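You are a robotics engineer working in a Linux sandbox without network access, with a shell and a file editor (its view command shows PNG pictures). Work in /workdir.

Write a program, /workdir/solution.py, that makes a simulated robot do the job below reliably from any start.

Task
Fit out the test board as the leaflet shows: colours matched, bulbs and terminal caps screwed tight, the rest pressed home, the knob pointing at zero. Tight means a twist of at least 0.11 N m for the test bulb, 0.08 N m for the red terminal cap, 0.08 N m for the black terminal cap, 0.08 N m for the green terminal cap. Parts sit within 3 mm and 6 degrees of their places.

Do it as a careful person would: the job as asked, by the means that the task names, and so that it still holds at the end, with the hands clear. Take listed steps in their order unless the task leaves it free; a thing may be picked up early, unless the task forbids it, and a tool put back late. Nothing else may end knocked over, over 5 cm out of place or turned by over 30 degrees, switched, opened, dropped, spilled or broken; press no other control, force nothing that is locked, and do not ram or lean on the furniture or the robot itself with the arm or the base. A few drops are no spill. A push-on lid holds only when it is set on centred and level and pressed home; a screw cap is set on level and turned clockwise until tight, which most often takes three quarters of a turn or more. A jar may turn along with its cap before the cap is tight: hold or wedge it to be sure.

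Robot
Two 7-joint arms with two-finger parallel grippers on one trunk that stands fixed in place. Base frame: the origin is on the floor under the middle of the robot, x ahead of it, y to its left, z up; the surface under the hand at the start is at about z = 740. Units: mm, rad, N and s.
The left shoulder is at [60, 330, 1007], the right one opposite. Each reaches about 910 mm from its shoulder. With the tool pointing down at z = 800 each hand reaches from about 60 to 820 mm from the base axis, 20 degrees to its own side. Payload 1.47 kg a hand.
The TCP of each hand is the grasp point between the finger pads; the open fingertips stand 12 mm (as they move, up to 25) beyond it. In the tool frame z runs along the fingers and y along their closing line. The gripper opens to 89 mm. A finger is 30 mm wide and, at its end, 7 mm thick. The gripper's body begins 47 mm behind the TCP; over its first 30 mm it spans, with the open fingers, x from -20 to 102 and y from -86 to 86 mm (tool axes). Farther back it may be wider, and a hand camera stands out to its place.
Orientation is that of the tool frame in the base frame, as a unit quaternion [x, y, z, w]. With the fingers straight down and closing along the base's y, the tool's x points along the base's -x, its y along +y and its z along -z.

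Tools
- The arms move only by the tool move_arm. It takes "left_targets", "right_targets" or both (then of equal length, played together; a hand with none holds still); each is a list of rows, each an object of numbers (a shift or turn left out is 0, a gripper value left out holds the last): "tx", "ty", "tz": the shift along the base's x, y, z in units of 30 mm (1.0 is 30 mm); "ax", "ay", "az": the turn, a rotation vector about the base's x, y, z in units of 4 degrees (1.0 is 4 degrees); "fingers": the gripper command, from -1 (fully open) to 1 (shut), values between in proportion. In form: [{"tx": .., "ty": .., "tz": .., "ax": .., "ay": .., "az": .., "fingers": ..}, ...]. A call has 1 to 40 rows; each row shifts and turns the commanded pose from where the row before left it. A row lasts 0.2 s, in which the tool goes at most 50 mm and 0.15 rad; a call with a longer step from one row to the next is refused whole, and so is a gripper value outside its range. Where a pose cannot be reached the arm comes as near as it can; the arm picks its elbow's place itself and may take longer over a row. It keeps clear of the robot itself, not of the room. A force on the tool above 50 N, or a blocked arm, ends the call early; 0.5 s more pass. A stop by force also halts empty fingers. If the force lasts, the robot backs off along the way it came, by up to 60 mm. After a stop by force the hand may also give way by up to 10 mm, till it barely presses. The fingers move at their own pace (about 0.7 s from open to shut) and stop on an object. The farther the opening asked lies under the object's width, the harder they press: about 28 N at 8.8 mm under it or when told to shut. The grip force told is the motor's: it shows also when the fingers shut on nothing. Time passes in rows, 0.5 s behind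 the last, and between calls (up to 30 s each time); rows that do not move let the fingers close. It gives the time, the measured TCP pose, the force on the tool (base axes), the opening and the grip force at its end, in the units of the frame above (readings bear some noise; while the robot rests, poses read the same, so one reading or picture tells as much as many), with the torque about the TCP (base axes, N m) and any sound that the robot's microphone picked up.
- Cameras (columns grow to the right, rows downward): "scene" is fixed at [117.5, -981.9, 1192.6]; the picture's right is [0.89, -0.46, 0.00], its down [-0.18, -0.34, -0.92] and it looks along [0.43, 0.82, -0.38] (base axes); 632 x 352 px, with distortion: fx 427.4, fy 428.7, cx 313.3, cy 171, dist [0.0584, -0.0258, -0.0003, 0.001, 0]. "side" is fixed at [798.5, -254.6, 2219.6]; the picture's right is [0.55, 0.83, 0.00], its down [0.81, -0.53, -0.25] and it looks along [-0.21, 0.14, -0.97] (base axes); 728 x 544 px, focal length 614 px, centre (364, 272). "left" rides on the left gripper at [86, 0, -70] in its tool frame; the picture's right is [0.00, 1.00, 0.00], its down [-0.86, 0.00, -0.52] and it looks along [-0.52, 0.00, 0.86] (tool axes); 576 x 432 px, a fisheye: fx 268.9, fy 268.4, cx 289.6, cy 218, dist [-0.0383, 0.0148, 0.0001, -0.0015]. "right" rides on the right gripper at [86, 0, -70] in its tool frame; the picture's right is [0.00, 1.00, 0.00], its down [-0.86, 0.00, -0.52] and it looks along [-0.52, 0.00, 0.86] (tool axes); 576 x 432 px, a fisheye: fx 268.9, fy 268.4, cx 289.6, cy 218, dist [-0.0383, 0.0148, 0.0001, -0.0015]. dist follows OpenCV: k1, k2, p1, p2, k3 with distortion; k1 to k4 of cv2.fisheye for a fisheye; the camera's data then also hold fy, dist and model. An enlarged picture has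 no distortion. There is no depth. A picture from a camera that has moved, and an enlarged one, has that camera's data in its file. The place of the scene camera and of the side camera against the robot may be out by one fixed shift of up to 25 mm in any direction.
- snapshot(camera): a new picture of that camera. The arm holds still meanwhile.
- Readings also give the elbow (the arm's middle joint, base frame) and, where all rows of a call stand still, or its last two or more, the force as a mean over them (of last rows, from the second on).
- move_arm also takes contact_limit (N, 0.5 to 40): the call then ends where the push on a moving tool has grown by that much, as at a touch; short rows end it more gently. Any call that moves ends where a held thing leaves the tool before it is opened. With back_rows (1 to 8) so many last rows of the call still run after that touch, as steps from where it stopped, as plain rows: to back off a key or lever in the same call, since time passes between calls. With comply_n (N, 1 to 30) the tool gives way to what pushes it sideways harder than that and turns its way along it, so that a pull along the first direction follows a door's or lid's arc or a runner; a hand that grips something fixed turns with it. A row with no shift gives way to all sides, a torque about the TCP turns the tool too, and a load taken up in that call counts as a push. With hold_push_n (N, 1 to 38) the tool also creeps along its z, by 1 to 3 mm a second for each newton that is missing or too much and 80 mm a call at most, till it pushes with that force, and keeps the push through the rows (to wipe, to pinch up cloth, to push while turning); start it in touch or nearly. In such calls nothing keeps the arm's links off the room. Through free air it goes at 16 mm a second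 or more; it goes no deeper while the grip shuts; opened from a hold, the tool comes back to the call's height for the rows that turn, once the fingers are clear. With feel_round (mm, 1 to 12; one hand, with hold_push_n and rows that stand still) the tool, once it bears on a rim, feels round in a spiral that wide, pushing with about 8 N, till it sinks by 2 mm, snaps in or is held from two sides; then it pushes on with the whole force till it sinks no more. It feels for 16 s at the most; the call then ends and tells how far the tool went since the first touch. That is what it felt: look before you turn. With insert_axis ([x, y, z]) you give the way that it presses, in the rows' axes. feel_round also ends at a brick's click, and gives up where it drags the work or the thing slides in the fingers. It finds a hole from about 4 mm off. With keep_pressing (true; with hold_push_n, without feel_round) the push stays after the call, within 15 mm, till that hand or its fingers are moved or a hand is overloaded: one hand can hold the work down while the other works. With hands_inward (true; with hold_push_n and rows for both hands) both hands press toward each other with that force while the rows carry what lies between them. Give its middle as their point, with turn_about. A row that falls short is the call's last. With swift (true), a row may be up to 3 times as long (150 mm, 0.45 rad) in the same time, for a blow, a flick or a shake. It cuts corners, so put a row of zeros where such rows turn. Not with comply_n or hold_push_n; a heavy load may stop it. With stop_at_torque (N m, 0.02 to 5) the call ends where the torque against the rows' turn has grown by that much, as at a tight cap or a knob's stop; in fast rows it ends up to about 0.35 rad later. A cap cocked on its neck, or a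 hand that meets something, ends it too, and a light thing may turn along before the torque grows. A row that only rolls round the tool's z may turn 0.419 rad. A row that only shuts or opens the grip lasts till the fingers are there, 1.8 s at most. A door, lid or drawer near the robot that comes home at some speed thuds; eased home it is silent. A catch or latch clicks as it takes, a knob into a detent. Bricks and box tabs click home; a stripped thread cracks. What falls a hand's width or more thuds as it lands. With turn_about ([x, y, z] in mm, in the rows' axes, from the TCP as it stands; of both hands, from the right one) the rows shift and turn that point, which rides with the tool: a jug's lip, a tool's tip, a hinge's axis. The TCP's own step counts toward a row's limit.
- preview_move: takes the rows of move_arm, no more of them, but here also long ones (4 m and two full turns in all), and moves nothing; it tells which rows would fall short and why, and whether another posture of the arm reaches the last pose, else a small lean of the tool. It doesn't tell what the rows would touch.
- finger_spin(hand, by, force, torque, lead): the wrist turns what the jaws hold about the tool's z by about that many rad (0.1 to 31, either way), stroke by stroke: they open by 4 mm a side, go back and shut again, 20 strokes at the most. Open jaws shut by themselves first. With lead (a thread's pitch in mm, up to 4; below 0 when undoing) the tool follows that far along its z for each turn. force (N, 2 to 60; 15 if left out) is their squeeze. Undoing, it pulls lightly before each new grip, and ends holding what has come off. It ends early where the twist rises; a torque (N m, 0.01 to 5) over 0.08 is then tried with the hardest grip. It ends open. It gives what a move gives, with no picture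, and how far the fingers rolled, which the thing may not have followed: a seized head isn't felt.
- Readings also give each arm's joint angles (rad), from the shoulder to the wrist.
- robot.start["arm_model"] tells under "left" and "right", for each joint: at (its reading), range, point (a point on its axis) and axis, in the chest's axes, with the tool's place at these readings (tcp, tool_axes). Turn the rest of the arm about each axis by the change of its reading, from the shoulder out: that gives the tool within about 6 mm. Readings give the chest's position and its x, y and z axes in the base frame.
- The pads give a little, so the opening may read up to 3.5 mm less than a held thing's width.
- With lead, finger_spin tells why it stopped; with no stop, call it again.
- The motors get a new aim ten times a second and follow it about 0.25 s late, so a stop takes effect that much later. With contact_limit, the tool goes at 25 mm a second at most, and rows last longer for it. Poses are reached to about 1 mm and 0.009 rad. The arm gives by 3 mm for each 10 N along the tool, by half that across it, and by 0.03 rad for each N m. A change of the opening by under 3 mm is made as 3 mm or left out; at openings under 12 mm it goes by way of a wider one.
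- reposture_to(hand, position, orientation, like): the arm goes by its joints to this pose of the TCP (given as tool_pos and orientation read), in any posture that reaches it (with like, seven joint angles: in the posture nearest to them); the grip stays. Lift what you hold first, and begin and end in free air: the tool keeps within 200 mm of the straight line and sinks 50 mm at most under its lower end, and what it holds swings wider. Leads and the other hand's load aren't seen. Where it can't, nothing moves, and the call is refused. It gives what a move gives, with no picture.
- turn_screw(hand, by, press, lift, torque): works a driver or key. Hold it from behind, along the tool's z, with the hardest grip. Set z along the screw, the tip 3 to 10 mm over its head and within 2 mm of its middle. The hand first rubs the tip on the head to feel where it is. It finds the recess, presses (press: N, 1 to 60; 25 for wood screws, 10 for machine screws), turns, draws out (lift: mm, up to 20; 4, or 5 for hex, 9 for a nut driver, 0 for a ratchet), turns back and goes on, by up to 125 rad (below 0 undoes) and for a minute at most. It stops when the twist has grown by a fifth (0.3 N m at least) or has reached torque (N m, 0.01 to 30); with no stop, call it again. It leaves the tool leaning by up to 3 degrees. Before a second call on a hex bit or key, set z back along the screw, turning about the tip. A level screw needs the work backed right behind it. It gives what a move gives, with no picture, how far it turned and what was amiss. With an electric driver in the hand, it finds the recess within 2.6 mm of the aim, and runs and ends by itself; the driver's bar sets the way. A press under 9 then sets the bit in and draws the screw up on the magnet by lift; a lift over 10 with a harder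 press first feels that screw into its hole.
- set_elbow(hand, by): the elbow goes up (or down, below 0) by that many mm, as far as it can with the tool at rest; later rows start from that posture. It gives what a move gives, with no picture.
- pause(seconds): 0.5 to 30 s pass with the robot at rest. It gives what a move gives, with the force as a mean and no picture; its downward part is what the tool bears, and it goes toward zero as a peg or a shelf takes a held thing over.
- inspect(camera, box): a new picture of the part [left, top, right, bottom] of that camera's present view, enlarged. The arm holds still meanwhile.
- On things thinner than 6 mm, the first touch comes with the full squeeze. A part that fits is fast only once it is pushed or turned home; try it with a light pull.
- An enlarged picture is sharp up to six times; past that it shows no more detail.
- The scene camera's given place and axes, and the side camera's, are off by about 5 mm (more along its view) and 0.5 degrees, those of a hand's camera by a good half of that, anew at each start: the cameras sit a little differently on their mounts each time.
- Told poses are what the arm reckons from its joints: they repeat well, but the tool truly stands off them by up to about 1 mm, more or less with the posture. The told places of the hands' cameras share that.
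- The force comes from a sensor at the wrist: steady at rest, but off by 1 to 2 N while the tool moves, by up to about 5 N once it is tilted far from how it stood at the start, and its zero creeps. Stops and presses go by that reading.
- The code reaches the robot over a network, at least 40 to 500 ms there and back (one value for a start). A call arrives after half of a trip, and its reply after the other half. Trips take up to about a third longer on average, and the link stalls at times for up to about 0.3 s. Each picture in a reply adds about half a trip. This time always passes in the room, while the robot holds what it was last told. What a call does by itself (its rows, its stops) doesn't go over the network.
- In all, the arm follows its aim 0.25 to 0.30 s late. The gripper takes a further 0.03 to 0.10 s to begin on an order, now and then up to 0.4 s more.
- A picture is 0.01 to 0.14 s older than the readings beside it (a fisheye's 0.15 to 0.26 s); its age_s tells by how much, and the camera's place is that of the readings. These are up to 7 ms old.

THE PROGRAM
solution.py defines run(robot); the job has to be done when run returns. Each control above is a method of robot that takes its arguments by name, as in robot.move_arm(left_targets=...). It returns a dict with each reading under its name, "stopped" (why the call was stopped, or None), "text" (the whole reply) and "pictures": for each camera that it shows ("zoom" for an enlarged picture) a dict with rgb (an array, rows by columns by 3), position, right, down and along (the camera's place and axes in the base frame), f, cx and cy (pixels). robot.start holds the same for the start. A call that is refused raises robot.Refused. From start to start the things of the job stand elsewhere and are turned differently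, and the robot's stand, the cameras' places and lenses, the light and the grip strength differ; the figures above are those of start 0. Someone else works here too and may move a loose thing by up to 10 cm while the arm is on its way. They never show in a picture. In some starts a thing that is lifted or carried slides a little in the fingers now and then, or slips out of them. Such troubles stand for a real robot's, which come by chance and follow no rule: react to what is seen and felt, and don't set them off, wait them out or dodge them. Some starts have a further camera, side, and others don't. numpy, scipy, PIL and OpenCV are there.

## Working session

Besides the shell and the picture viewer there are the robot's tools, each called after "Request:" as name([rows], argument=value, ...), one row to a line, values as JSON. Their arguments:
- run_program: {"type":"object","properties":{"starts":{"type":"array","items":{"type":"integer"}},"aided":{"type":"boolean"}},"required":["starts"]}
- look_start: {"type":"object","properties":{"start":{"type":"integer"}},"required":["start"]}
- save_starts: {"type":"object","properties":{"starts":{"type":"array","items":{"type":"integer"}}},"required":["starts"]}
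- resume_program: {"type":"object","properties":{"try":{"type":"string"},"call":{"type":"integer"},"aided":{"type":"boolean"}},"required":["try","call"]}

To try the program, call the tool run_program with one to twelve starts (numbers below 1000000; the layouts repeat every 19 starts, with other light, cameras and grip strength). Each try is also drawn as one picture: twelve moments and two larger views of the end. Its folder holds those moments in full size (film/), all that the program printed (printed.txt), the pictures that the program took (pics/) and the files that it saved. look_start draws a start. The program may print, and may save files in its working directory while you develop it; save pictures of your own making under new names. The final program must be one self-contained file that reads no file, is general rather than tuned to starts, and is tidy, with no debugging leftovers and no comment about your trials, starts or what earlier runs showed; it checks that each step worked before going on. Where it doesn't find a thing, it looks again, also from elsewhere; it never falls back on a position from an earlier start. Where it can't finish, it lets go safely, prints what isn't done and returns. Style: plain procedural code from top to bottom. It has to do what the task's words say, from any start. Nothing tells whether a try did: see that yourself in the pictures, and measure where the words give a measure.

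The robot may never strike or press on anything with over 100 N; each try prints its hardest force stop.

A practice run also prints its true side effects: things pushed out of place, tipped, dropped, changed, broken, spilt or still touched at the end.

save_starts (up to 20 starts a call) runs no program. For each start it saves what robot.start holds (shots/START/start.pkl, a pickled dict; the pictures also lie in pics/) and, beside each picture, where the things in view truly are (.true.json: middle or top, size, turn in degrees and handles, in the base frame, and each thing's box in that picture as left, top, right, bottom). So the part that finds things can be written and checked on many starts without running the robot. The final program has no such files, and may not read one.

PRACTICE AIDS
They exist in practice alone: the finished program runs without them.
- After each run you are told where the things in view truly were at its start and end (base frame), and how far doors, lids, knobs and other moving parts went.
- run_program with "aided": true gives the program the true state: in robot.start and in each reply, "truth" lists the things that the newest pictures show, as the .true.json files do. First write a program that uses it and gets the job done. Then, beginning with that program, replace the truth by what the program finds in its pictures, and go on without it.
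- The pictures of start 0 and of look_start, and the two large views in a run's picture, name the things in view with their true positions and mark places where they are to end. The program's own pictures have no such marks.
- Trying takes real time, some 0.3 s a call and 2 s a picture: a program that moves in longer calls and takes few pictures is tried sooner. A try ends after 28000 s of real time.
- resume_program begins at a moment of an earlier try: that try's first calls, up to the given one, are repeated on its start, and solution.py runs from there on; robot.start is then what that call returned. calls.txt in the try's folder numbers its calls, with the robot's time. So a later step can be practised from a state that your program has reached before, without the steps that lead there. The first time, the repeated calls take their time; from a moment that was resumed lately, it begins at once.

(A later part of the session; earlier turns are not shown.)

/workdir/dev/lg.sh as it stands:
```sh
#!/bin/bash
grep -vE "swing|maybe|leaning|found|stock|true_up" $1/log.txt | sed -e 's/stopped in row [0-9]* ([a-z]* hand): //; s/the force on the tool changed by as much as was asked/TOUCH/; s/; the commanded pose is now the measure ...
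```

```bash
cd /workdir && cat dev/src/h_plan.py
```

```text
# ---------------------------------------------------------------- choosing grasps and places
# A grasp's use is "axial" (from the top, ready to set the part in), "side" or "foot" (by the shank, across or along
# it, ready to pass it on) or "carry" (anyhow, only to lay it elsewhere). A grip is a part's pose in the tool frame.

STANDOFF = 65.0
SURE_DEPTH = 2.5  # a grasp must still hold if the fingers stop this much too early
SIDEWAYS = frame(-Z, -X)
FROM_ABOVE = frame(X, -Z)
LENGTHWISE = frame(Y, -X)
FINGER_ROOM = ((18, 4, 0), (12, 2, 3), (14, 0, 6), (7, 2, 9), (5, 0, 16))  # spare opening, margin, cost


def gripped(kind, tips):
    """The grip and the opening when the middle of the fingertips has this pose in the part's frame."""
    x, y, z = apply(inverse(tips), kind.points).T
    y = y[(np.abs(x) < 15) & (z < 0) & (z > -40)]
    y = y if len(y) > 2 else np.zeros(1)
    return inverse(tips @ shift([0, (y.max() + y.min()) / 2, -tip(np.ptp(y))])), np.ptp(y)


def facing(kind, place, direction):
    """The roll about a part's axis, as far as its shape is the same, that turns its x toward a direction."""
    x, y, _ = direction @ place[:3, :3]
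    degrees = np.degrees(np.arctan2(y, x))
    return turn(Z, degrees if kind.round else 180 * round(degrees / 180))


def squared(part):
    """A part's pose with x up if it lies, and ahead if it stands."""
    return part.pose @ facing(part.kind, part.pose, Z if abs(part.pose[2, 2]) < 0.9 else X)


def attitudes(kind, use):
    """Orientations of the tool in a part's frame, each with a cost."""
    rolls = [turn(Z, roll) for roll in range(0, 360, 12 if kind.round else 180 if use in ("side", "foot") else 90)]
    if use == "axial":
        return [(0, roll @ FROM_ABOVE) for roll in rolls]
    if use == "foot":
        return [(8, roll) for roll in rolls]
    if use == "side":
        return [(6 + abs(pitch) / 2, roll @ SIDEWAYS @ turn(Y, pitch)) for roll in rolls for pitch in (0, -10, 10)]
    leans = {"fuse": (0, -12, 12), "lens": ()}.get(kind.family, (0,))
    return ([(0, roll @ SIDEWAYS @ turn(Y, pitch)) for roll in rolls for pitch in range(0, 360, 12)]
            + [((20 if kind is BULB else 8) + abs(lean) / 2, turn(Z, roll) @ LENGTHWISE @ turn(Z, flip) @ turn(X, lean))
               for roll, flip, lean in product(range(0, 360, 12), (0, 180), leans)])


def footholds(kind, use, attitude):
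    """Poses of the fingertips in a part's frame, each with a cost, the cheapest first."""
    if use == "axial":
        return [(rise, shift((kind.hold + rise) * Z) @ attitude) for rise in (0, 2.5, 5)]
    if use == "foot":
        return [(0, shift(kind.shank * Z) @ attitude)]
    heights = [kind.shank - 15] if use == "side" else kind.waists
    centred = use == "side" or kind is LINK and abs(attitude[2, 1]) > 0.9  # a pad must bear on both pins or on none
    spots = product(enumerate(heights), (0,) if centred else (0, -7, 7, -11.5, 11.5), (9, 6.5, 4.4, 3))
    return sorted(((2 * k + abs(across) / 3 + 12 / depth, shift(height * Z) @ attitude @ shift([across, 0, depth]))
                   for (k, height), across, depth in spots), key=lambda foothold: foothold[0])


def finger_room(place, width):
    """The cost and the opening with which the fingers can come to a pose and shut there, or None."""
    shut = apply(place, pad_points(round(width))) - 1.2 * Z
    if free(shut, 0):
        for spare, margin, cost in FINGER_ROOM:
            if free(shut, margin) and free(apply(place, hand_points(round(width + spare))) - 1.2 * Z, margin):
                return cost, min(width + spare, OPEN)
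    return None


def effort(hand, place, back=STANDOFF):
    """How hard it is for an arm to work at a pose, and to come from above or behind it; None if it cannot."""
    q = posture(hand, place)
    if q is None or not fits(hand, place, q, PALM_POINTS, 4):
        return None
    for stop in (place, shift(back * Z) @ place, place @ shift(-back * Z)):
        there = posture(hand, stop, q)
        if (there is None or strain(there) > 2.1 or np.abs(there[:, None] - JOINT_RANGE).min() < 0.08
                or gap_between_arms(limb(hand, stop, there, PALM_POINTS), RESTING_LIMB[OTHER[hand]]) < 50):
            return None
    return 4 * strain(q) + 2 * max(1.3 - q[3], 0) + 20 * max(q[3] - 2.5, 0) + 0.2 * abs(q[6])


def grasps(hand, part, use):
    """Yields the grasps of one use with which a hand can take a part, the more upright ones first."""
    own, options = squared(part), []
    for cost, attitude in attitudes(part.kind, use):
        _, closing, along = (own @ attitude)[2, :3]
        tilt, skew = np.degrees(np.arccos(np.clip(-along, -1, 1))), np.degrees(np.arcsin(min(abs(closing), 1)))
        if tilt < 62 and skew < 36:
            options.append((cost + tilt / 4 + skew / 3, attitude))
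    for cost, attitude in sorted(options, key=lambda option: option[0]):
        if posture(hand, pose((own @ attitude)[:3, :3], middle(part)) @ shift(-25 * Z)) is None:
            continue
        best = None
        for extra, tips in footholds(part.kind, use, attitude):
            if (best is None or cost + extra < best.cost) and apply(own @ tips, [15 * X, -15 * X])[:, 2].min() > world.table + 1.2:
                grip, width = gripped(part.kind, tips)
                tried = any(close(own @ inverse(grip), failed, 8, 15) for failed in world.failed_grasps)
                room = None if tried or width < 8 else finger_room(own @ inverse(grip), width)
                if (room is not None and (best is None or cost + extra + room[0] < best.cost)
                        and gripped(part.kind, tips @ shift(-SURE_DEPTH * Z))[1] > width - 1.5):
                    best = SimpleNamespace(part=part, hand=hand, use=use, tool=inverse(grip), width=width,
                                           gap=room[1], cost=cost + extra + room[0])
        if best is not None:
            work = effort(hand, own @ best.tool)
            if work is not None:
                best.cost += work
                yield best


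def grip_of(grasp):
    return inverse(squared(grasp.part) @ grasp.tool) @ grasp.part.pose


def next_seat(kind):
    return world.board @ next(seat for step_kind, seat in world.steps + STEPS if step_kind is kind)


def seating(kind, hand, grip, width):
    """The cost and the part's pose for the easiest way to bring a part so gripped to its seat, or None."""
    options = []
    for roll in range(0, 360, {"knob": 360, "bulb": 30, "lens": 30, "cap": 30}.get(kind.family, 180)):
        seat = next_seat(kind) @ turn(Z, roll)
        place = seat @ inverse(grip)
        room, work = finger_room(place, width), effort(hand, place, 48)
        if room is not None and work is not None:
            options.append((room[0] + work, seat))
    return min(options, key=lambda option: option[0], default=None)


def setting_hands(kind):
    """The hands that can set a part in once it has been passed to them, with the cost."""
    grip, width = gripped(kind, shift(max(kind.shank + 2.5, kind.hold) * Z) @ FROM_ABOVE)
    ways = {hand: seating(kind, hand, grip, width) for hand in HANDS}
    return {hand: way[0] for hand, way in ways.items() if way is not None}


def direct_grasp(part, setters):
    """The best grasp that brings a part to its seat without laying it down again, or None."""
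    options = []
    for hand, cost in setters.items():
        options += [(cost + grasp.cost, grasp) for use in ("side", "foot")
                    for grasp in islice(grasps(OTHER[hand], part, use), 3)]
        for grasp in islice(grasps(hand, part, "axial"), 30):
            way = seating(part.kind, hand, grip_of(grasp), grasp.width)
            if way is not None:
                options.append((way[0] + grasp.cost, grasp))
    return min(options, key=lambda option: option[0], default=(0, None))[1]


def clearings(kind, near):
    """Bare spots on the table, the roomy ones that both arms reach first."""
    bare = (world.heights[0] < world.table + 0.5) & footprint(world.table_top)
    room = CELL * cv2.distanceTransform(np.uint8(bare), cv2.DIST_L2, 5)[::7, ::7].ravel()
    spots = MAP_CORNER + CELL * np.indices(MAP_SHAPE)[:, ::7, ::7].reshape(2, -1).T
    reach = np.max([np.linalg.norm(spots - SHOULDER[hand][:2], axis=1) for hand in HANDS], axis=0)
    edge = spots[:, 0] - world.table_top[:, 0].min()
    cost = (np.maximum(kind.radius + 25 - room, 0) + np.maximum(reach - 620, 0) / 4 + np.maximum(65 - edge, 0) / 2
            + np.linalg.norm(spots - near[:2], axis=1) / 100)
    for doubtful in world.to_look_at:
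        room[np.linalg.norm(spots - doubtful[:2], axis=1) < 70] = 0
    chosen = []
    for k in np.argsort(cost + 1000 * (room < 0.6 * kind.radius + 12))[:600]:
        if all(np.linalg.norm(spots[k] - spot) > 25 for spot in chosen):
            chosen.append(spots[k])
    return chosen[:40]


def better_place(kind, hand, grip, width, near):
    """A pose on the bare table where a hand can lay a part so gripped and from where it can go to its seat."""
    setters, best = setting_hands(kind), None
    toward_wrist = facing(kind, grip, -Z)
    ways = [turn(Y, kind.lying) @ turn(Z, 180) @ inverse(toward_wrist)] + [np.eye(4)] * bool(kind.small)
    for count, spot in enumerate(clearings(kind, near)):
        if best is not None and best[0] < 12 + 2 * count:
            break
        for attitude, yaw in product(ways, range(0, 360, 30)):
            rest_pose = laid(kind, turn(Z, yaw) @ attitude, spot, world.table)
            place = rest_pose @ inverse(grip)
            if place[2, 2] > -0.4 or not free(apply(rest_pose, kind.points[::3]) + 0.5 * Z, 8):
                continue
            room = finger_room(shift(0.5 * Z) @ place, width)
            work = None if room is None else effort(hand, place)
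            onward = None if work is None else direct_grasp(SimpleNamespace(kind=kind, pose=rest_pose), setters)
            if onward is not None and (best is None or count + room[0] + work + onward.cost < best[0]):
                best = count + room[0] + work + onward.cost, rest_pose
    return None if best is None else best[1]


def any_place(kind, hand, grip, near):
    """A pose on the bare table where a hand that points straight down can leave a part so gripped."""
    for spot in clearings(kind, near):
        own = laid(kind, frame([*(spot - SHOULDER[hand][:2]), 0], -Z) @ grip, spot, world.table)
        if effort(hand, own @ inverse(grip)) is not None:
            return own
    raise Setback("there is no place to lay the " + kind.name)


def carrying_grasp(part):
    """The best grasp with which a part can be moved to a better place, or None."""
    options = [grasp for hand in HANDS for grasp in islice(grasps(hand, part, "carry"), 12)]
    for grasp in sorted(options, key=lambda grasp: grasp.cost)[:8]:
        if better_place(part.kind, grasp.hand, grip_of(grasp), grasp.width, middle(part)) is not None:
            return grasp
    return None


def loose_parts(kind=None):
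    return [part for part in world.parts if part.pose is not None and not part.done and (kind is None or part.kind is kind)]


def best_grasp(part, setters):
    """The best grasp of a part: one that leads straight to its seat, unless moving it first is much easier."""
    direct = direct_grasp(part, setters)
    carrying = carrying_grasp(part) if direct is None or direct.cost > 20 else None
    if carrying is not None:
        carrying.cost += 18
    return min(filter(None, (direct, carrying)), key=lambda grasp: grasp.cost, default=None)


def pressing(spot):
    """Tool poses in which the shut fingertips bear on a spot, the upright ones first."""
    for tilt, yaw in product((0, 15, -15, 30, -30, 45, -45), range(0, 360, 30)):
        yield frame(heading(yaw), -Z, spot) @ turn(Y, tilt) @ shift([15 * np.sign(tilt), 0, -tip(0)])


def steadying(grasp):
    """How the other hand can hold down the rack on which a part stands while this grasp takes it; or None."""
    hand, part, taking = OTHER[grasp.hand], grasp.part, squared(grasp.part) @ grasp.tool
    taker = [limb(grasp.hand, stop, posture(grasp.hand, taking), hand_points(round(OPEN)))
             for stop in (taking, shift(STANDOFF * Z) @ taking)]
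    rack = min((rack[1::2].mean(0) for rack in world.racks), key=lambda top: np.linalg.norm(top - middle(part)))
    for share in (0.2, 0, -0.2):
        for place in pressing(rack + share * (middle(part) - rack) * [1, 1, 0]):
            if (finger_room(shift(3 * Z) @ place, 0) and effort(hand, place) is not None and all(
                    gap_between_arms(limb(hand, place, posture(hand, place), hand_points(0)), other) > 55 for other in taker)):
                return place
    return None


def dragging(part, setters):
    """How the shut fingertips, pressed on a part's top, can drag it to where it can be gripped; or None."""
    points = apply(part.pose, part.kind.points)
    crest = points[points[:, 2] > points[:, 2].max() - 1].mean(0)
    core, on_table = 0.8 * points + 0.2 * middle(part), footprint(world.table_top)
    ways = [distance * heading(bearing) for distance in (25, 50, 75, 100) for bearing in range(0, 360, 20)]
    rolls = part.kind.round and not part.kind.small
    for way in sorted(ways, key=lambda way: np.linalg.norm(way) + rolls * np.linalg.norm(np.cross(way, part.pose[:3, 2]))):
        if (all(free(core + share * way, 0) for share in (0.25, 0.5, 0.75)) and free(points + way + Z, 0)
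                and on_table[cells(points + way + 25 * unit(way))].all()
                and best_grasp(SimpleNamespace(kind=part.kind, pose=shift(way) @ part.pose), setters)):
            for place, hand in product(pressing(crest), HANDS):
                if all(finger_room(stop, 0) and effort(hand, stop) is not None for stop in (place, shift(way) @ place)):
                    return SimpleNamespace(part=part, hand=hand, use="drag", place=place, way=way)
    return None


def on_its_seat(part):
    return np.linalg.norm((part.pose - next_seat(part.kind))[:2, 3]) < 6


def choose_grasp(kind):
    """The grasp with which to go on: of a part of this kind if at all possible, else of one that is in its way.

    Failing that, or after several missed grips, a way to drag the part free.
    """
    wanted, options = list(filter(on_its_seat, loose_parts(kind))) or loose_parts(kind), []
    redraw(wanted)
    setters = setting_hands(kind)
    for part in wanted:
        redraw([part])
        missed = sum(np.linalg.norm(failed[:3, 3] - middle(part)) < 60 for failed in world.failed_grasps)
        options.append(best_grasp(part, setters) if missed < 3 else None)
    if any(options):
        return min(filter(None, options), key=lambda grasp: grasp.cost)
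    for part, neighbour in product(wanted, loose_parts()):
        if neighbour is not part and np.linalg.norm(middle(part) - middle(neighbour)) < 90:
            redraw([part, neighbour])
            if best_grasp(part, setters):
                redraw([neighbour])
                grasp = carrying_grasp(neighbour)
                if grasp is not None:
                    return grasp
    world.failed_grasps.clear()
    for part in wanted:
        redraw([part])
        grasp = dragging(part, setters)
        if grasp is not None:
            return grasp
    return None
```

```bash
cd /workdir && ls runs | grep -E "start(14|33|52|71)$"; for r in $(ls runs | grep -E "start(14|33|52)$"); do echo == $r; bash dev/lg.sh runs/$r | grep -vE "pins|bore|examine" | grep -n -A7 "PICK black capacitor" | head -24; done; ls runs/025_start71/pics | head -80 | tr '\n' ' '
```

```text
011_start14
013_start14
016_start33
019_start33
022_start52
025_start71
== 011_start14
== 013_start14
== 016_start33
== 019_start33
== 022_start52
3:[70 102] PICK black capacitor left axial [659.13 261.14 774.28] cost 0.15 z [-0. 0. -1.] w 24.83 42.83
4-[73 135] hover black capacitor fit 0.52 0.08 moved [ 1.42 -0.24 8.94] [ 41.63 -175.04 -1.03]
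5-[73 135] SETBACK the black capacitor is not where it was
6:[80 142] PICK black capacitor left axial [659.31 306.12 774.5 ] cost 3.94 z [ 0.01 -0. -1. ] w 24.86 36.86
7-[83 153] hover black capacitor fit 0.74 0.80 moved [0.32 0.71 0.13] [ 0.01 -0.1 -90.53]
8-[84 158] left {cl5} [659.5 306.8 804.1] F [0.1, 0.0, -0.2] w 37.20 
9-[86 162] PASS black capacitor left axial
10-[91 168] grip black capacitor left 2 fit 0.40 foot moved [-15.91 0.17 -1.44] turned [ -0.27 -27.82 -0.23] SLID
11-[92 174] right {cl5} [429. -10.1 932.2] F [-0.2, 0.2, 1.3] w 43.20 
12-[95 178] SETBACK the black capacitor could not be passed on
13-[95 178] PASS black capacitor left axial
000_left.json 000_left.png 000_right.json 000_right.png 000_scene.json 000_scene.png 000_side.json 000_side.png 004_zoom.json 004_zoom.png 006_zoom.json 006_zoom.png 009_zoom.json 009_zoom.png 011_zoom.json 011_zoom.png 014_zoom.json 014_zoom.png 016_zoom.json 016_zoom.png 019_zoom.json 019_zoom.png 021_zoom.json 021_zoom.png 024_zoom.json 024_zoom.png 026_zoom.json 026_zoom.png 029_zoom.json 029_zoom.png 031_zoom.json 031_zoom.png 035_zoom.json 035_zoom.png 038_zoom.json 038_zoom.png 040_zoom.json 040_zoom.png 043_zoom.json 043_zoom.png 045_zoom.json 045_zoom.png 048_zoom.json 048_zoom.png 050_zoom.json 050_zoom.png 053_zoom.json 053_zoom.png 055_zoom.json 055_zoom.png 058_zoom.json 058_zoom.png 060_zoom.json 060_zoom.png 063_zoom.json 063_zoom.png 067_zoom.json 067_zoom.png 069_zoom.json 069_zoom.png 073_zoom.json 073_zoom.png 076_zoom.json 076_zoom.png 080_zoom.json 080_zoom.png 082_zoom.json 082_zoom.png 085_zoom.json 085_zoom.png 087_zoom.json 087_zoom.png 099_zoom.json 099_zoom.png 1009_zoom.json 1009_zoom.png 1020_zoom.json 1020_zoom.png 1023_zoom.json 1023_zoom.png 
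```

```bash
cd /workdir && cat dev/src/a_base.py dev/src/b_shapes.py dev/src/c_motion.py dev/src/d_views.py dev/dbg.py
```

```text
"""Fits out the test board: fuses, bulbs, capacitors, links, knob, lenses, terminal caps.

The hand cameras survey the table and are trued up on the holes of the board. A part that stands
upright is taken from above. A part that lies is picked up by one hand and passed to the other,
which takes it along its axis. What is out of reach for that is first laid down somewhere better.
Lengths are in mm, poses are 4 x 4 matrices in the base frame.
"""
import re
from functools import lru_cache
from itertools import islice, product
from types import SimpleNamespace

import cv2
import numpy as np
from scipy.optimize import least_squares, linear_sum_assignment
from scipy.spatial import ConvexHull
from scipy.spatial.distance import cdist
from scipy.spatial.transform import Rotation

HANDS = ("left", "right")
OTHER = {"left": "right", "right": "left"}
SIDE = {"left": 1, "right": -1}
X, Y, Z = np.eye(3)
OPEN = 89.0

world = SimpleNamespace()  # the robot, its last readings and all that is known of the table


class Setback(Exception):
    """A step did not work out; its part has to be looked for and tried again."""


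# ---------------------------------------------------------------- poses

def unit(v):
    v = np.asarray(v, float)
    return v / np.maximum(np.linalg.norm(v, axis=-1, keepdims=True), 1e-9)


def heading(degrees):
    return np.array([np.cos(np.radians(degrees)), np.sin(np.radians(degrees)), 0.0])


def pose(rotation=np.eye(3), position=(0, 0, 0)):
    result = np.eye(4)
    result[:3, :3], result[:3, 3] = rotation, position
    return result


def shift(vector):
    return pose(position=vector)


def turn(axis, degrees):
    return pose(Rotation.from_rotvec(np.radians(degrees) * np.asarray(axis, float)).as_matrix())


def frame(x, z, position=(0, 0, 0)):
    """The pose with this z axis whose x axis is nearest to the given one."""
    z = unit(z)
    y = unit(np.cross(z, x))
    return pose(np.column_stack([np.cross(y, z), y, z]), position)


def inverse(a):
    return pose(a[:3, :3].T, -a[:3, :3].T @ a[:3, 3])


def apply(a, points):
    return np.asarray(points, float) @ a[:3, :3].T + a[:3, 3]


def twist(a, b):
    """The rotation vector that turns pose a into pose b."""
    return Rotation.from_matrix(b[:3, :3] @ a[:3, :3].T).as_rotvec()


def apart(a, b):
    """Distance in mm and angle in degrees between two poses."""
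    return np.linalg.norm(a[:3, 3] - b[:3, 3]), np.degrees(np.linalg.norm(twist(a, b)))


def close(a, b, distance, degrees):
    return bool(np.less(apart(a, b), (distance, degrees)).all())


# ---------------------------------------------------------------- the arms

SHOULDER = {"left": np.array([60.0, 330, 1007]), "right": np.array([60.0, -330, 1007])}
UPPER_ARM = np.array([52.5, 0, 293])
FOREARM = np.array([-77.5, 0, 342.5])
WRIST = np.array([-76.0, 0, 247])
JOINT_RANGE = np.array([[-2.95, 2.95], [-1.92, 1.95], [-2.95, 2.95], [0.2, 2.9],
                        [-2.95, 2.95], [-1.55, 3.0], [-2.95, 2.95]])
FLANGE_TO_TOOL = np.diag([-1.0, -1, 1])


def rotations(axis, angles):
    angles = np.asarray(angles, float)
    result = np.zeros(angles.shape + (3, 3))
    i, j = (axis + 1) % 3, (axis + 2) % 3
    result[..., axis, axis] = 1
    result[..., i, i] = result[..., j, j] = np.cos(angles)
    result[..., j, i], result[..., i, j] = np.sin(angles), -np.sin(angles)
    return result


def elbow_and_wrist(hand, q):
    sign = -SIDE[hand]
    upper = rotations(2, sign * q[..., 0]) @ rotations(1, q[..., 1]) @ rotations(2, sign * q[..., 2])
    elbow = SHOULDER[hand] + upper @ UPPER_ARM
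    return elbow, elbow + upper @ rotations(1, q[..., 3]) @ FOREARM


def tool_at(hand, q):
    links = [rotations(1, angle) if k % 2 else rotations(2, -SIDE[hand] * angle) for k, angle in enumerate(q)]
    link6 = np.linalg.multi_dot(links[:6])
    return pose(link6 @ links[6] @ FLANGE_TO_TOOL, elbow_and_wrist(hand, q)[1] + link6 @ WRIST)


def wrap(angle):
    return (angle + np.pi) % (2 * np.pi) - np.pi


def postures(hand, goal):
    """All joint angles that reach a tool pose, sampled along the last joint."""
    sign = -SIDE[hand]
    q7 = np.arange(-2.8, 2.8, 0.025)
    link6 = goal[:3, :3] @ FLANGE_TO_TOOL @ rotations(2, -sign * q7)
    reach = goal[:3, 3] - link6 @ WRIST - SHOULDER[hand]
    upper, fore = np.linalg.norm(UPPER_ARM), np.linalg.norm(FOREARM)
    cosine = ((reach ** 2).sum(1) - upper ** 2 - fore ** 2) / (2 * upper * fore)
    q4 = np.arccos(np.clip(cosine, -1, 1)) + np.arctan2(*UPPER_ARM[::2]) - np.arctan2(*FOREARM[::2])
    in4 = rotations(1, -q4) @ UPPER_ARM + FOREARM
    in6 = np.einsum("nji,nj->ni", link6, reach)
    sine = -in6[:, 1] / in4[:, 0]
    possible = (np.abs(cosine) < 0.98) & (np.abs(sine) < 1)
    q7, q4, in4, in6, sine, link6 = (a[possible] for a in (q7, q4, in4, in6, sine, link6))
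    found = []
    for q5 in (np.arcsin(sine), wrap(np.pi - np.arcsin(sine))):
        q6 = wrap(np.arctan2(in4[:, 0] * np.cos(q5), in4[:, 2]) - np.arctan2(in6[:, 0], in6[:, 2]))
        link3 = link6 @ rotations(1, -q6) @ rotations(2, -q5) @ rotations(1, -q4)
        for way in (1, -1):
            q1 = np.arctan2(way * link3[:, 1, 2], way * link3[:, 0, 2])
            q2 = way * np.arccos(np.clip(link3[:, 2, 2], -1, 1))
            q3 = np.arctan2(way * link3[:, 2, 1], -way * link3[:, 2, 0])
            found.append(np.column_stack([sign * q1, q2, sign * q3, q4, sign * q5, q6, q7]))
    q = np.vstack(found)
    return q[((q > JOINT_RANGE[:, 0]) & (q < JOINT_RANGE[:, 1])).all(1)]


def strain(q):
    """How awkward a posture is: twisted links, a wound-up or straight wrist, a stretched arm."""
    return (0.6 * q[..., 2] ** 2 + 0.3 * q[..., 4] ** 2 + 4 * np.maximum(np.abs(q[..., 6]) - 2.3, 0) ** 2
            + 3 * np.maximum(0.9 - q[..., 3], 0) ** 2)


def posture(hand, goal, near=None):
    """The easiest joint angles, with the elbow up, that reach a tool pose; None if there are none."""
    if np.linalg.norm(apply(goal, -WRIST[2] * Z) - SHOULDER[hand]) > 725:
        return None
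    q = postures(hand, goal)
    if near is not None:
        q = q[np.abs(q[:, 6] - near[6]) < 1.5]
    if not len(q):
        return None
    cost = strain(q) - elbow_and_wrist(hand, q)[0][:, 2] / 150
    return q[cost.argmin()] if strain(q[cost.argmin()]) < 2.2 else None


# ---------------------------------------------------------------- shapes, made of convex solids

def solid(points, colour=None):
    """The convex hull of the points, with its planes and its edges and the two faces at each."""
    points = np.asarray(points, float)
    hull = ConvexHull(points)
    ends, faces = [], []
    for face, (corners, neighbours) in enumerate(zip(hull.simplices, hull.neighbors)):
        for k, neighbour in enumerate(neighbours):
            normals = hull.equations[[face, neighbour], :3]
            if face < neighbour and normals[0] @ normals[1] < 0.9999:
                ends.append(points[np.delete(corners, k)])
                faces.append(normals)
    return SimpleNamespace(points=points[hull.vertices], planes=np.unique(hull.equations.round(4), axis=0),
                           triangles=points[hull.simplices], ends=np.array(ends), faces=np.array(faces),
                           colour=colour)


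def box(x, y, z):
    return np.array(list(product(x, y, z)), float)


def lathe(profile, y=0.0, sides=24):
    """Points of a round body about an axis along z; the profile lists radius and height."""
    return np.array([r * heading(360 * k / sides) + [0, y, z] for r, z in profile for k in range(sides)])


def surface(solids, spacing):
    """Points all over the solids, about that far apart."""
    points = []
    for a, b, c in np.vstack([s.triangles for s in solids]):
        count = int(max(np.linalg.norm(b - a), np.linalg.norm(c - a), np.linalg.norm(c - b)) / spacing) + 2
        i, j = np.triu_indices(count)
        points.append(a + np.outer(i, b - c) / (count - 1) + np.outer(j, c - a) / (count - 1))
    points = np.vstack(points)
    return points[np.unique((points / spacing).round(), axis=0, return_index=True)[1]]


def tip(width):
    """How far the fingertips stand beyond the TCP at this opening."""
    return np.sqrt(55 ** 2 - (width / 2 - 9) ** 2) - 29.9


@lru_cache(None)
def finger_solids(width):
    inner, end = width / 2, tip(width)
    knuckle, level = 50 + 0.41 * width, -32 - 0.41 * width
    link = [(inner + 2, end - 40), (inner + 18, end - 42), (knuckle, level), (knuckle, level - 18), (15, -70)]
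    finger = [box((-15, 15), (inner, inner + 7.5), (end - 40, end)),
              box((-8, 8), (inner + 7, inner + 13), (end - 42, end - 10)),
              np.array([(x, y, z) for x in (-13, 13) for y, z in link])]
    return [solid(points * [1, side, 1]) for points in finger for side in (1, -1)]


PALM = [solid(np.vstack([box((-21, 30), (-53, 53), (-47, -75)), lathe([(42, -120), (42, -160)], sides=8)])),
        solid(box((-57, -28), (-14, 14), (-78, -122))),
        solid(np.vstack([box((70, 112), (-17, 17), (-64, -100)), box((30, 40), (-17, 17), (-110, -150))]))]

PALM_POINTS = surface(PALM, 8.0)


@lru_cache(None)
def pad_points(width):
    return surface(finger_solids(width)[:4], 2.5)


@lru_cache(None)
def hand_points(width):
    """The hand's surface in the tool frame: dense at the fingers, sparser behind them."""
    return np.vstack([pad_points(width), surface(finger_solids(width)[4:], 6.0), PALM_POINTS])


def edge_samples(solids):
    """Points about a millimetre apart on all edges, with direction, the faces beside them and their solid."""
    rows = []
    for number, body in enumerate(solids):
        for (a, b), faces in zip(body.ends, body.faces):
            length = np.linalg.norm(b - a)
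            count = max(round(length), 1)
            rows += [np.r_[a + (b - a) * (k + 0.5) / count, unit(b - a), faces.ravel(), length / count, number]
                     for k in range(count)]
    rows = np.array(rows)
    return SimpleNamespace(points=rows[:, :3], along=rows[:, 3:6], faces=rows[:, 6:12].reshape(-1, 2, 3),
                           length=rows[:, 12], solid=rows[:, 13].astype(int))


# ---------------------------------------------------------------- the parts and the board
# A part's z runs up its axis from the face that meets its seat; its pins lie along its y.

def make_kind(name, family, solids, shank, hold, rim, waists, lying=90):
    """Heights on the axis: a hand that passes the part on keeps under shank, one that sets it in comes down to
    hold, one that only moves it takes a waist. At rim above its seat it may first meet it."""
    corners = np.vstack([s.points for s in solids])
    low, high = corners.min(0), corners.max(0)
    return SimpleNamespace(name=name, family=family, solids=solids, colour=solids[0].colour, corners=corners,
                           points=surface(solids, 1.8), edges=edge_samples(solids), lying=lying,
                           shank=shank, hold=hold, rim=rim, waists=waists, round=family not in ("fuse", "link"),
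                           small=high[2] < 20, bottom=low[2], top=high[2], middle=(low + high) / 2,
                           radius=np.linalg.norm(corners - (low + high) / 2, axis=1).max())


def pins(radius, length, spacing, colour):
    profile = [(0.45 * radius, -length), (radius, radius - length), (radius, 1)]
    return [solid(lathe(profile, y, 10), colour) for y in (-spacing, spacing)]


def arc(centre, radius, height, first=0, step=14):
    """The profile of a dome about a point on the axis, from that many degrees above its widest part."""
    return [(radius * np.cos(a), centre + height * np.sin(a)) for a in np.radians(np.arange(first, 90.1, step))]


def slab(x, y, z, rounding):
    """A box about the z axis with rounded edges."""
    core = box((rounding - x, x - rounding), (rounding - y, y - rounding), (z[0] + rounding, z[1] - rounding))
    ball = lathe(arc(0, rounding, rounding, -90, 30), sides=12)
    return np.unique((core[:, None] + ball).reshape(-1, 3).round(6), axis=0)


FUSE = make_kind("fuse", "fuse",
                 [solid(slab(12, 27, (0, 9), 1.8), "white"), solid(slab(7, 21, (6, 24), 3), "white")]
                 + [solid(box((-0.75, 0.75), (y - 4, y + 4), (-12, 1)), "brass") for y in (-15, 15)],
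                 shank=9, hold=11, rim=12, waists=[4.5], lying=108)
BULB = make_kind("bulb", "bulb",
                 [solid(lathe(arc(51.8, 22.7, 22.9, -42) + [(12.5, 28)]), "white"),
                  solid(lathe([(13, 23), (14, 31)]), "white"), solid(lathe([(4, 0), (13, 4.5), (13, 24)]), "metal")],
                 shank=22, hold=44, rim=21, waists=[52, 10], lying=79)
LINK = make_kind("link", "link", [solid(slab(6, 14.5, (0, 22), 3), "black")] + pins(2, 12, 9.5, "metal"),
                 shank=9, hold=4, rim=12, waists=[11, 6, 16])
CAPACITORS = [make_kind(colour + " capacitor", "capacitor",
                        [solid(lathe([(r - 0.5, 0), (r, 0.8), (r, top - 1.2), (r - 1.2, top)]), colour)]
                        + pins(1.5, 9, 6, "brass"), shank=top - 26, hold=top - 24, rim=9, waists=[top / 2, 9, top - 9])
              for colour, r, top in (("black", 12.5, 46), ("yellow", 13.5, 50), ("blue", 15, 52), ("red", 16, 56))]
KNOB = make_kind("knob", "knob", [solid(lathe([(16, 0), (16, 17.2), (13.8, 18.8)]), "black")],
                 shank=7, hold=4, rim=10.5, waists=[9])
LENSES = [make_kind(colour + " lens", "lens", [solid(lathe([(8.5, 0)] + arc(11.2, 8.5, 5)), colour)],
                    shank=4, hold=2.5, rim=8.3, waists=[5]) for colour in ("orange", "green")]
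CAPS = [make_kind(colour + " terminal cap", "cap", [solid(lathe([(9.4, 0), (9.4, 17), (8.6, 18)]), colour)],
                  shank=7, hold=5, rim=11.5, waists=[9]) for colour in ("red", "black", "green")]
KINDS = [FUSE, BULB, *CAPACITORS, LINK, KNOB, *LENSES, *CAPS]

# The board's frame lies in the middle of its face, x away from the robot.
BOARD_HEIGHT = 32.0
COLUMNS = (148, 92, 36, -20)
LINK_HOLES = {"OUT": -77.5, "IN": -58.5}

# The leaflet's steps in their order: the kind of part and its pose on the board.
STEPS = ([(FUSE, shift([72, y, 18]) @ turn(Z, 90)) for y in (-90, -145)]
         + [(BULB, shift([74, y, 6.5])) for y in (140, 60)]
         + [(kind, shift([6, y, 14.1])) for kind, y in zip(CAPACITORS, COLUMNS)]
         + [(LINK, shift([LINK_HOLES[way], y, 16.4]) @ turn(Z, 90)) for way, y in zip(("OUT", "IN", "IN", "OUT"), COLUMNS)]
         + [(KNOB, shift([-8, -94, 4.5]))]
         + [(kind, shift([x, -156, 3])) for kind, x in zip(LENSES, (12, -26))]
         + [(kind, shift([-74, y, 10])) for kind, y in zip(CAPS, (-72, -116, -160))])

HOLES = np.array([(x, y, 16.45) for x in (-49, -68, -87) for y in COLUMNS]
                 + [(6, y + side, 14.15) for side in (-6, 6) for y in COLUMNS])

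# The board and what stands on it, each body with its colour.
BOARD_BODIES = ([("cream", box((-114, 114), (-184, 184), (-BOARD_HEIGHT, 0)))]
                + [(colour, box((50, 98), (-44, 4), (0, 12))) for colour in ("black", "white")]
                + [("white", box((-11, 11), (183 * side, 207 * side), (-BOARD_HEIGHT, -26))) for side in (-1, 1)]
< truncated lines 332-450 >
...art(start, goal)
    swing = twist(start, goal)
    return [pose(Rotation.from_rotvec(t * swing).as_matrix() @ start[:3, :3], (1 - t) * start[:3, 3] + t * goal[:3, 3])
            for t in np.linspace(0, 1, int(max(distance / step, angle / 7)) + 2)[1:]]


def follow(hand, way, **options):
    """Moves through the poses and lets the arm settle. Returns why it was stopped, or None."""
    rows = [dict(zip(("tx", "ty", "tz", "ax", "ay", "az"),
                     np.r_[(b[:3, 3] - a[:3, 3]) / 30, np.degrees(twist(a, b)) / 4].tolist()))
            for a, b in zip([tool(hand)] + way, way)] + [{}, {}]
    for first in range(0, len(rows), 40):
        stopped = call("move_arm", **{hand + "_targets": rows[first:first + 40]}, **options)["stopped"]
        if stopped:
            return stopped
    return None


def straight(hand, goal, step=30.0):
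    return follow(hand, between(tool(hand), goal, step))


def approach(hand, goal, along, limit=5, slowly=5):
    """Goes to a pose along a direction, the last millimetres slowly, and stops at a touch.

    Returns how far short of the pose it is.
    """
    distance = (goal - tool(hand))[:3, 3] @ along
    lined_up, near = (shift(-back * along) @ goal for back in (max(distance - 15, slowly), slowly))
    way = between(tool(hand), lined_up, 5) + between(lined_up, near, 5) + between(near, goal, 1.3)
    follow(hand, way, contact_limit=limit)
    return (goal - tool(hand))[:3, 3] @ along


def swing(hand, goal, q):
    """Moves by the joints to a pose, in parts if the arm finds no way at once. Returns why it stopped, or None."""
    log("swing", hand, goal[:3, 3], "dq", q - joints(hand))  #DBG
    for parts in (1, 4, 9):
        stops = [(tool_at(hand, stop), stop) for stop in np.linspace(joints(hand), q, parts + 1)[1:-1]]
        try:
            for place, like in stops + [(goal, q)]:
                stopped = call("reposture_to", hand=hand, position=place[:3, 3].tolist(), like=like.tolist(),
                               orientation=Rotation.from_matrix(place[:3, :3]).as_quat().tolist())["stopped"]
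                if stopped:
                    return stopped
            return None
        except Setback:
            continue
    return "no way was found"


def passable(hand, way, margin):
    """Whether a hand can pass through these poses and postures while the other holds still.

    With no margin given, only the other arm is in question, as on the way straight up.
    """
    points, other = outline(hand), OTHER[hand]
    still = limb(other, tool(other), joints(other), outline(other))
    least_gap = min(35, gap_between_arms(limb(hand, tool(hand), joints(hand), points), still) - 3)
    return (all(margin is None or fits(hand, place, q, points, margin) for place, q in way)
            and all(gap_between_arms(limb(hand, place, q, points), still) > least_gap for place, q in way))


def can_slide(hand, start, goal, margin):
    """Whether the straight way is clear; start and goal are a pose and its posture each."""
    way = between(start[0], goal[0], 15)
    return passable(hand, list(zip(way, np.linspace(start[1], goal[1], len(way) + 1)[1:])), margin)


def can_swing(hand, start, goal):
    """Whether the even move of all joints is clear, and keeps so near the line that the arm will take it."""
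    count = int((np.abs(goal[1] - start[1]) * [700, 700, 700, 600, 300, 300, 130]).max() / 20) + 3
    way = [(tool_at(hand, q), q) for q in np.linspace(start[1], goal[1], count)]
    track = np.array([place[:3, 3] for place, _ in way])
    return (np.linalg.norm(track - np.linspace(track[0], track[-1], count), axis=1).max() < 160
            and track[:, 2].min() > track[[0, -1], 2].min() - 30 and passable(hand, way, ROOMY))


def raised(hand, stop, level):
    """A pose and its posture lifted to a level, and drawn toward the shoulder if the arm needs that."""
    place, q = stop
    inward = unit((SHOULDER[hand] - place[:3, 3]) * [1, 1, 0])
    for back in (0, 30, 70, 120) if level > place[2, 3] + 5 else ():
        lifted = shift((level - place[2, 3]) * Z + back * inward) @ place
        lifted_q = posture(hand, lifted, q)
        if lifted_q is not None:
            return lifted, lifted_q
    return stop


def detours(hand, start, goal):
    """Yields lists of stops between two others: none, one midway on the line or by the joints, one by the shoulder."""
    yield []
    q = (start[1] + goal[1]) / 2
    on_line = pose(tool_at(hand, q)[:3, :3], (start[0][:3, 3] + goal[0][:3, 3]) / 2)
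    for place, near in ((on_line, q), (beside_shoulder(hand, 35), None), (beside_shoulder(hand, 0), None)):
        if posture(hand, place, near) is not None:
            yield [(place, posture(hand, place, near))]
    yield [(tool_at(hand, q), q)]


def next_leg(hand, goal):
    """The first leg of a clear way to a goal: the pose, and the posture if it is to go by the joints.

    Short ways go straight. Others go up, across by the joints, perhaps by way of a further stop, and down.
    """
    here, ideal = (tool(hand), joints(hand)), posture(hand, tool(hand), joints(hand))
    end = goal, posture(hand, goal, here[1])
    short = (end[1] is not None and apart(here[0], goal)[1] < 30 and np.linalg.norm((goal - here[0])[:2, 3]) < 260
             and can_slide(hand, here, end, ROOMY if np.linalg.norm((goal - here[0])[:2, 3]) > 40 else 2))
    if short and (ideal is None or np.abs(ideal - here[1]).max() < 0.7 or not free(apply(here[0], outline(hand)), 40)):
        return goal, None
    end = goal, posture(hand, goal)
    ways = []
    for rise in (0, 150, 200, 250, 300) if end[1] is not None else ():
        up, over = (raised(hand, stop, world.table + rise) for stop in (here, end))
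        ways += [(number, rise, up, stops + [over]) for number, stops in enumerate(detours(hand, up, over))]
    for _, _, up, stops in sorted(ways, key=lambda way: way[:2]):
        if (all(can_swing(hand, a, b) for a, b in zip([up] + stops, stops))
                and can_slide(hand, stops[-1], end, 2) and can_slide(hand, here, up, None)):
            return stops[0] if up is here else (up[0], None)
    return (goal, None) if short else None


def way_out(hand):
    """A straight leg toward its own side for a hand that is hemmed in, or None."""
    here = tool(hand), joints(hand)
    for aside, rise, back in product((150, 60, 0), (40, 0), (0, 60)):
        goal = shift([-back, SIDE[hand] * aside, rise]) @ here[0]
        q = posture(hand, goal, here[1])
        if aside + rise + back and q is not None and can_slide(hand, here, (goal, q), 2):
            return goal, None
    return None


def travel(hand, goal, width=None):
    """Takes a hand through free air to a goal, with the other hand out of the way if need be."""
    if width is not None and abs(opening(hand) - width) > 2:
        set_fingers(hand, width)
    misses = 0
    for _ in range(8):
        leg = next_leg(hand, goal)
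        if leg is None and goal is REST[hand]:
            leg = way_out(hand)
        elif leg is None and world.held[OTHER[hand]] is None and not resting(OTHER[hand]):
            rest(OTHER[hand])
            leg = next_leg(hand, goal)
        if leg is None:
            raise Setback("there is no clear way for the " + hand + " hand")
        if straight(hand, leg[0]) if leg[1] is None else swing(hand, *leg):
            raise Setback("the " + hand + " hand was stopped on its way")
        if close(tool(hand), goal, 3, 1.5):
            return
        misses += not close(tool(hand), leg[0], 3, 1.5)
        if misses > 1:
            break
    raise Setback("the " + hand + " hand did not get there")


def beside_shoulder(hand, bearing):
    outward = heading(SIDE[hand] * bearing)
    return frame(outward, -Z, SHOULDER[hand] + 370 * outward)


REST = {hand: beside_shoulder(hand, 35) for hand in HANDS}
RESTING_LIMB = {hand: limb(hand, REST[hand], posture(hand, REST[hand]), hand_points(round(OPEN))) for hand in HANDS}


def resting(hand):
    return apart(tool(hand), REST[hand])[0] < 20


def rest(hand):
    if not resting(hand):
        travel(hand, REST[hand])


# ---------------------------------------------------------------- pictures

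def camera_pose(picture):
    return frame(picture["right"], picture["along"], picture["position"])


def photo(hand, target, radius):
    """An enlarged picture from a hand's camera of what lies within a radius round a point."""
    lens = world.robot.start["pictures"][hand]
    x, y, z = apply(inverse(tool(hand) @ world.mount[hand] @ world.mount_error[hand]), target)
    off_axis = np.arctan2(np.hypot(x, y), z)
    middle = [lens["cx"], lens["cy"]] + lens["f"] * off_axis * (1 + lens["dist"][0] * off_axis ** 2) * unit([x, y])
    half = np.clip(lens["f"] * np.arctan2(radius, np.linalg.norm([x, y, z])), 40, 150)
    middle = np.clip(middle, half, np.array(lens["rgb"].shape[1::-1]) - half)
    picture = call("inspect", camera=hand, box=[int(v) for v in np.r_[middle - half, middle + half]])["pictures"]["zoom"]
    view = SimpleNamespace(hand=hand, rgb=picture["rgb"], f=picture["f"], told=camera_pose(picture),
                           centre=np.array([picture["cx"], picture["cy"]]),
                           hands={h: (tool(h), max(round(opening(h)), 0)) for h in HANDS})
    record_view(view)  #DBG
    return view


def eye(view):
    return view.told @ world.mount_error[view.hand]


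def project(view, points):
    local = apply(inverse(eye(view)), points)
    return view.f * local[..., :2] / np.maximum(local[..., 2:], 1.0) + view.centre


def onto_level(view, pixels, level):
    """Where the rays of pixels meet a level plane."""
    camera, flat = eye(view), (np.asarray(pixels, float) - view.centre) / view.f
    rays = np.concatenate([flat, np.ones(flat.shape[:-1] + (1,))], -1) @ camera[:3, :3].T
    return camera[:3, 3] + rays * (level - camera[2, 3]) / rays[..., 2:]


def viewpoint(hand, target, direction, distance, outward, pitch):
    """The tool pose whose camera looks at a target along a direction, pitched off the tool's z."""
    place = frame(outward, direction) @ turn(Y, pitch)
    return shift(target - distance * unit(direction) - apply(place, world.mount[hand][:3, 3])) @ place


def look(target, radius, distance, direction=-Z, hands=HANDS, yaw=0):
    """Moves a camera to look at a point, as nearly along the direction as it can, and takes a picture."""
    choices = []
    for hand, tilt, side, spin, pitch in product(hands, (0, 14, 28, 42), range(0, 360, 45), (0, -50, 50), (14, 26, 2)):
        if tilt or not side:
            along = -Z * np.cos(np.radians(tilt)) + heading(side) * np.sin(np.radians(tilt))
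            outward = apply(turn(Z, yaw + spin), target - SHOULDER[hand]) * [1, 1, 0]
            cost = (np.degrees(np.arccos(np.clip(along @ unit(direction), -1, 1))) + abs(spin) / 4 + abs(pitch - 14) / 4
                    + np.linalg.norm(target - tool(hand)[:3, 3]) / 100)
            choices.append((cost, hand, along, outward, pitch))
    tried = 0
    for _, hand, along, outward, pitch in sorted(choices, key=lambda choice: choice[0]):
        place = viewpoint(hand, target, along, distance, outward, pitch)
        q = posture(hand, place)
        if q is not None and fits(hand, place, q, outline(hand, OPEN), ROOMY) and tried < 4:
            tried += 1
            try:
                travel(hand, place, OPEN)
                return photo(hand, target, radius)
            except Setback:
                log("look failed", target)  #DBG
    return None


def survey():
    """Pictures of the whole table from above, each place from two sides; each survey from other spots."""
    views, aside = [], 45 * heading(135 * world.surveys) * bool(world.surveys)
    world.surveys += 1
    for hand in HANDS:
        rest(OTHER[hand])
        for column, y in enumerate((80, 240, 400, 560)):
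            for x in (320, 550, 780)[::1 if column % 2 == 0 else -1]:
                views.append(look(aside + [x, SIDE[hand] * y, world.table], 180, 370, hands=[hand]))
    return [view for view in views if view is not None]


def begin(robot):
    """What is known before anything has been looked at: whatever stands far off may be tall."""
    world.robot, world.readings, world.sounds = robot, robot.start, []
    world.steps, world.parts, world.held = list(STEPS), [], dict.fromkeys(HANDS)
    world.to_look_at, world.failed_grasps, world.not_done = [], [], []
    world.surveys, world.survey_due = 0, False
    world.mount = {h: inverse(tool(h)) @ camera_pose(robot.start["pictures"][h]) for h in HANDS}
    world.mount_error = {h: np.eye(4) for h in HANDS}
    world.cast = dict.fromkeys(HANDS, (0.0, 0.0))
    world.table = 740.0
    x = MAP_CORNER[0] + CELL * np.arange(MAP_SHAPE[0])
    profile = np.interp(x, [560, 720, 860, 862], [100, 280, 280, 900])
    world.fixtures = np.tile(world.table + profile[:, None], (1, MAP_SHAPE[1])).astype(np.float32)
    redraw()


import pickle, traceback, time, os
np.set_printoptions(precision=2, suppress=True, linewidth=200)
DBG = SimpleNamespace(file=None, views=[], calls=0, events=[])


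def log(*words):
    if DBG.file is None:
        DBG.file = open("log.txt" if os.path.basename(os.getcwd()) != "workdir" else "/tmp/log.txt", "w", buffering=1)
    t = getattr(world, "readings", {}).get("time", 0)
    print(f"[{DBG.calls} {t:.0f}]", *[f"{w:.2f}" if isinstance(w, float) else w for w in words], file=DBG.file)


def record(name, arguments, reply):
    DBG.calls += 1
    extra = " | ".join(l for l in reply["text"].split("\n") if not l.startswith(("left_", "right_", "chest", "time", "left joints", "right joints", "stops so far")))
    if name != "inspect" and (extra.strip() or name not in ("move_arm", "reposture_to") or len(arguments) > 1 and name == "move_arm"):
        hand = arguments.get("hand") or ("left" if "left_targets" in arguments else "right")
        log("   >", name, hand, {k: v for k, v in arguments.items() if "targets" not in k and k not in ("hand", "like", "position", "orientation", "insert_axis")}, tool(hand)[:3, 3], "F", reply.get(hand + "_ft_force"),
            "w", opening(hand), extra.replace("; the commanded pose now lies on the row's line, as far along as the tool got", "")[:260])


def record_view(view):
    view.call = DBG.calls
    view.number = len(DBG.views)
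    DBG.views.append(SimpleNamespace(**{k: v for k, v in vars(view).items() if k != "rgb"}))


def event(name, **data):
    with open("events.pkl" if os.path.basename(os.getcwd()) != "workdir" else "/tmp/events.pkl", "ab") as f:
        pickle.dump(dict(name=name, call=DBG.calls, **data), f)


job = run


def run(robot):
    try:
        job(robot)
    except Exception:
        log(traceback.format_exc())
        print(traceback.format_exc()[-600:])
    pickle.dump(dict(views=DBG.views, mount=world.mount, mount_error=world.mount_error), open("views.pkl", "wb"))
    print("cpu", round(time.process_time()))
```

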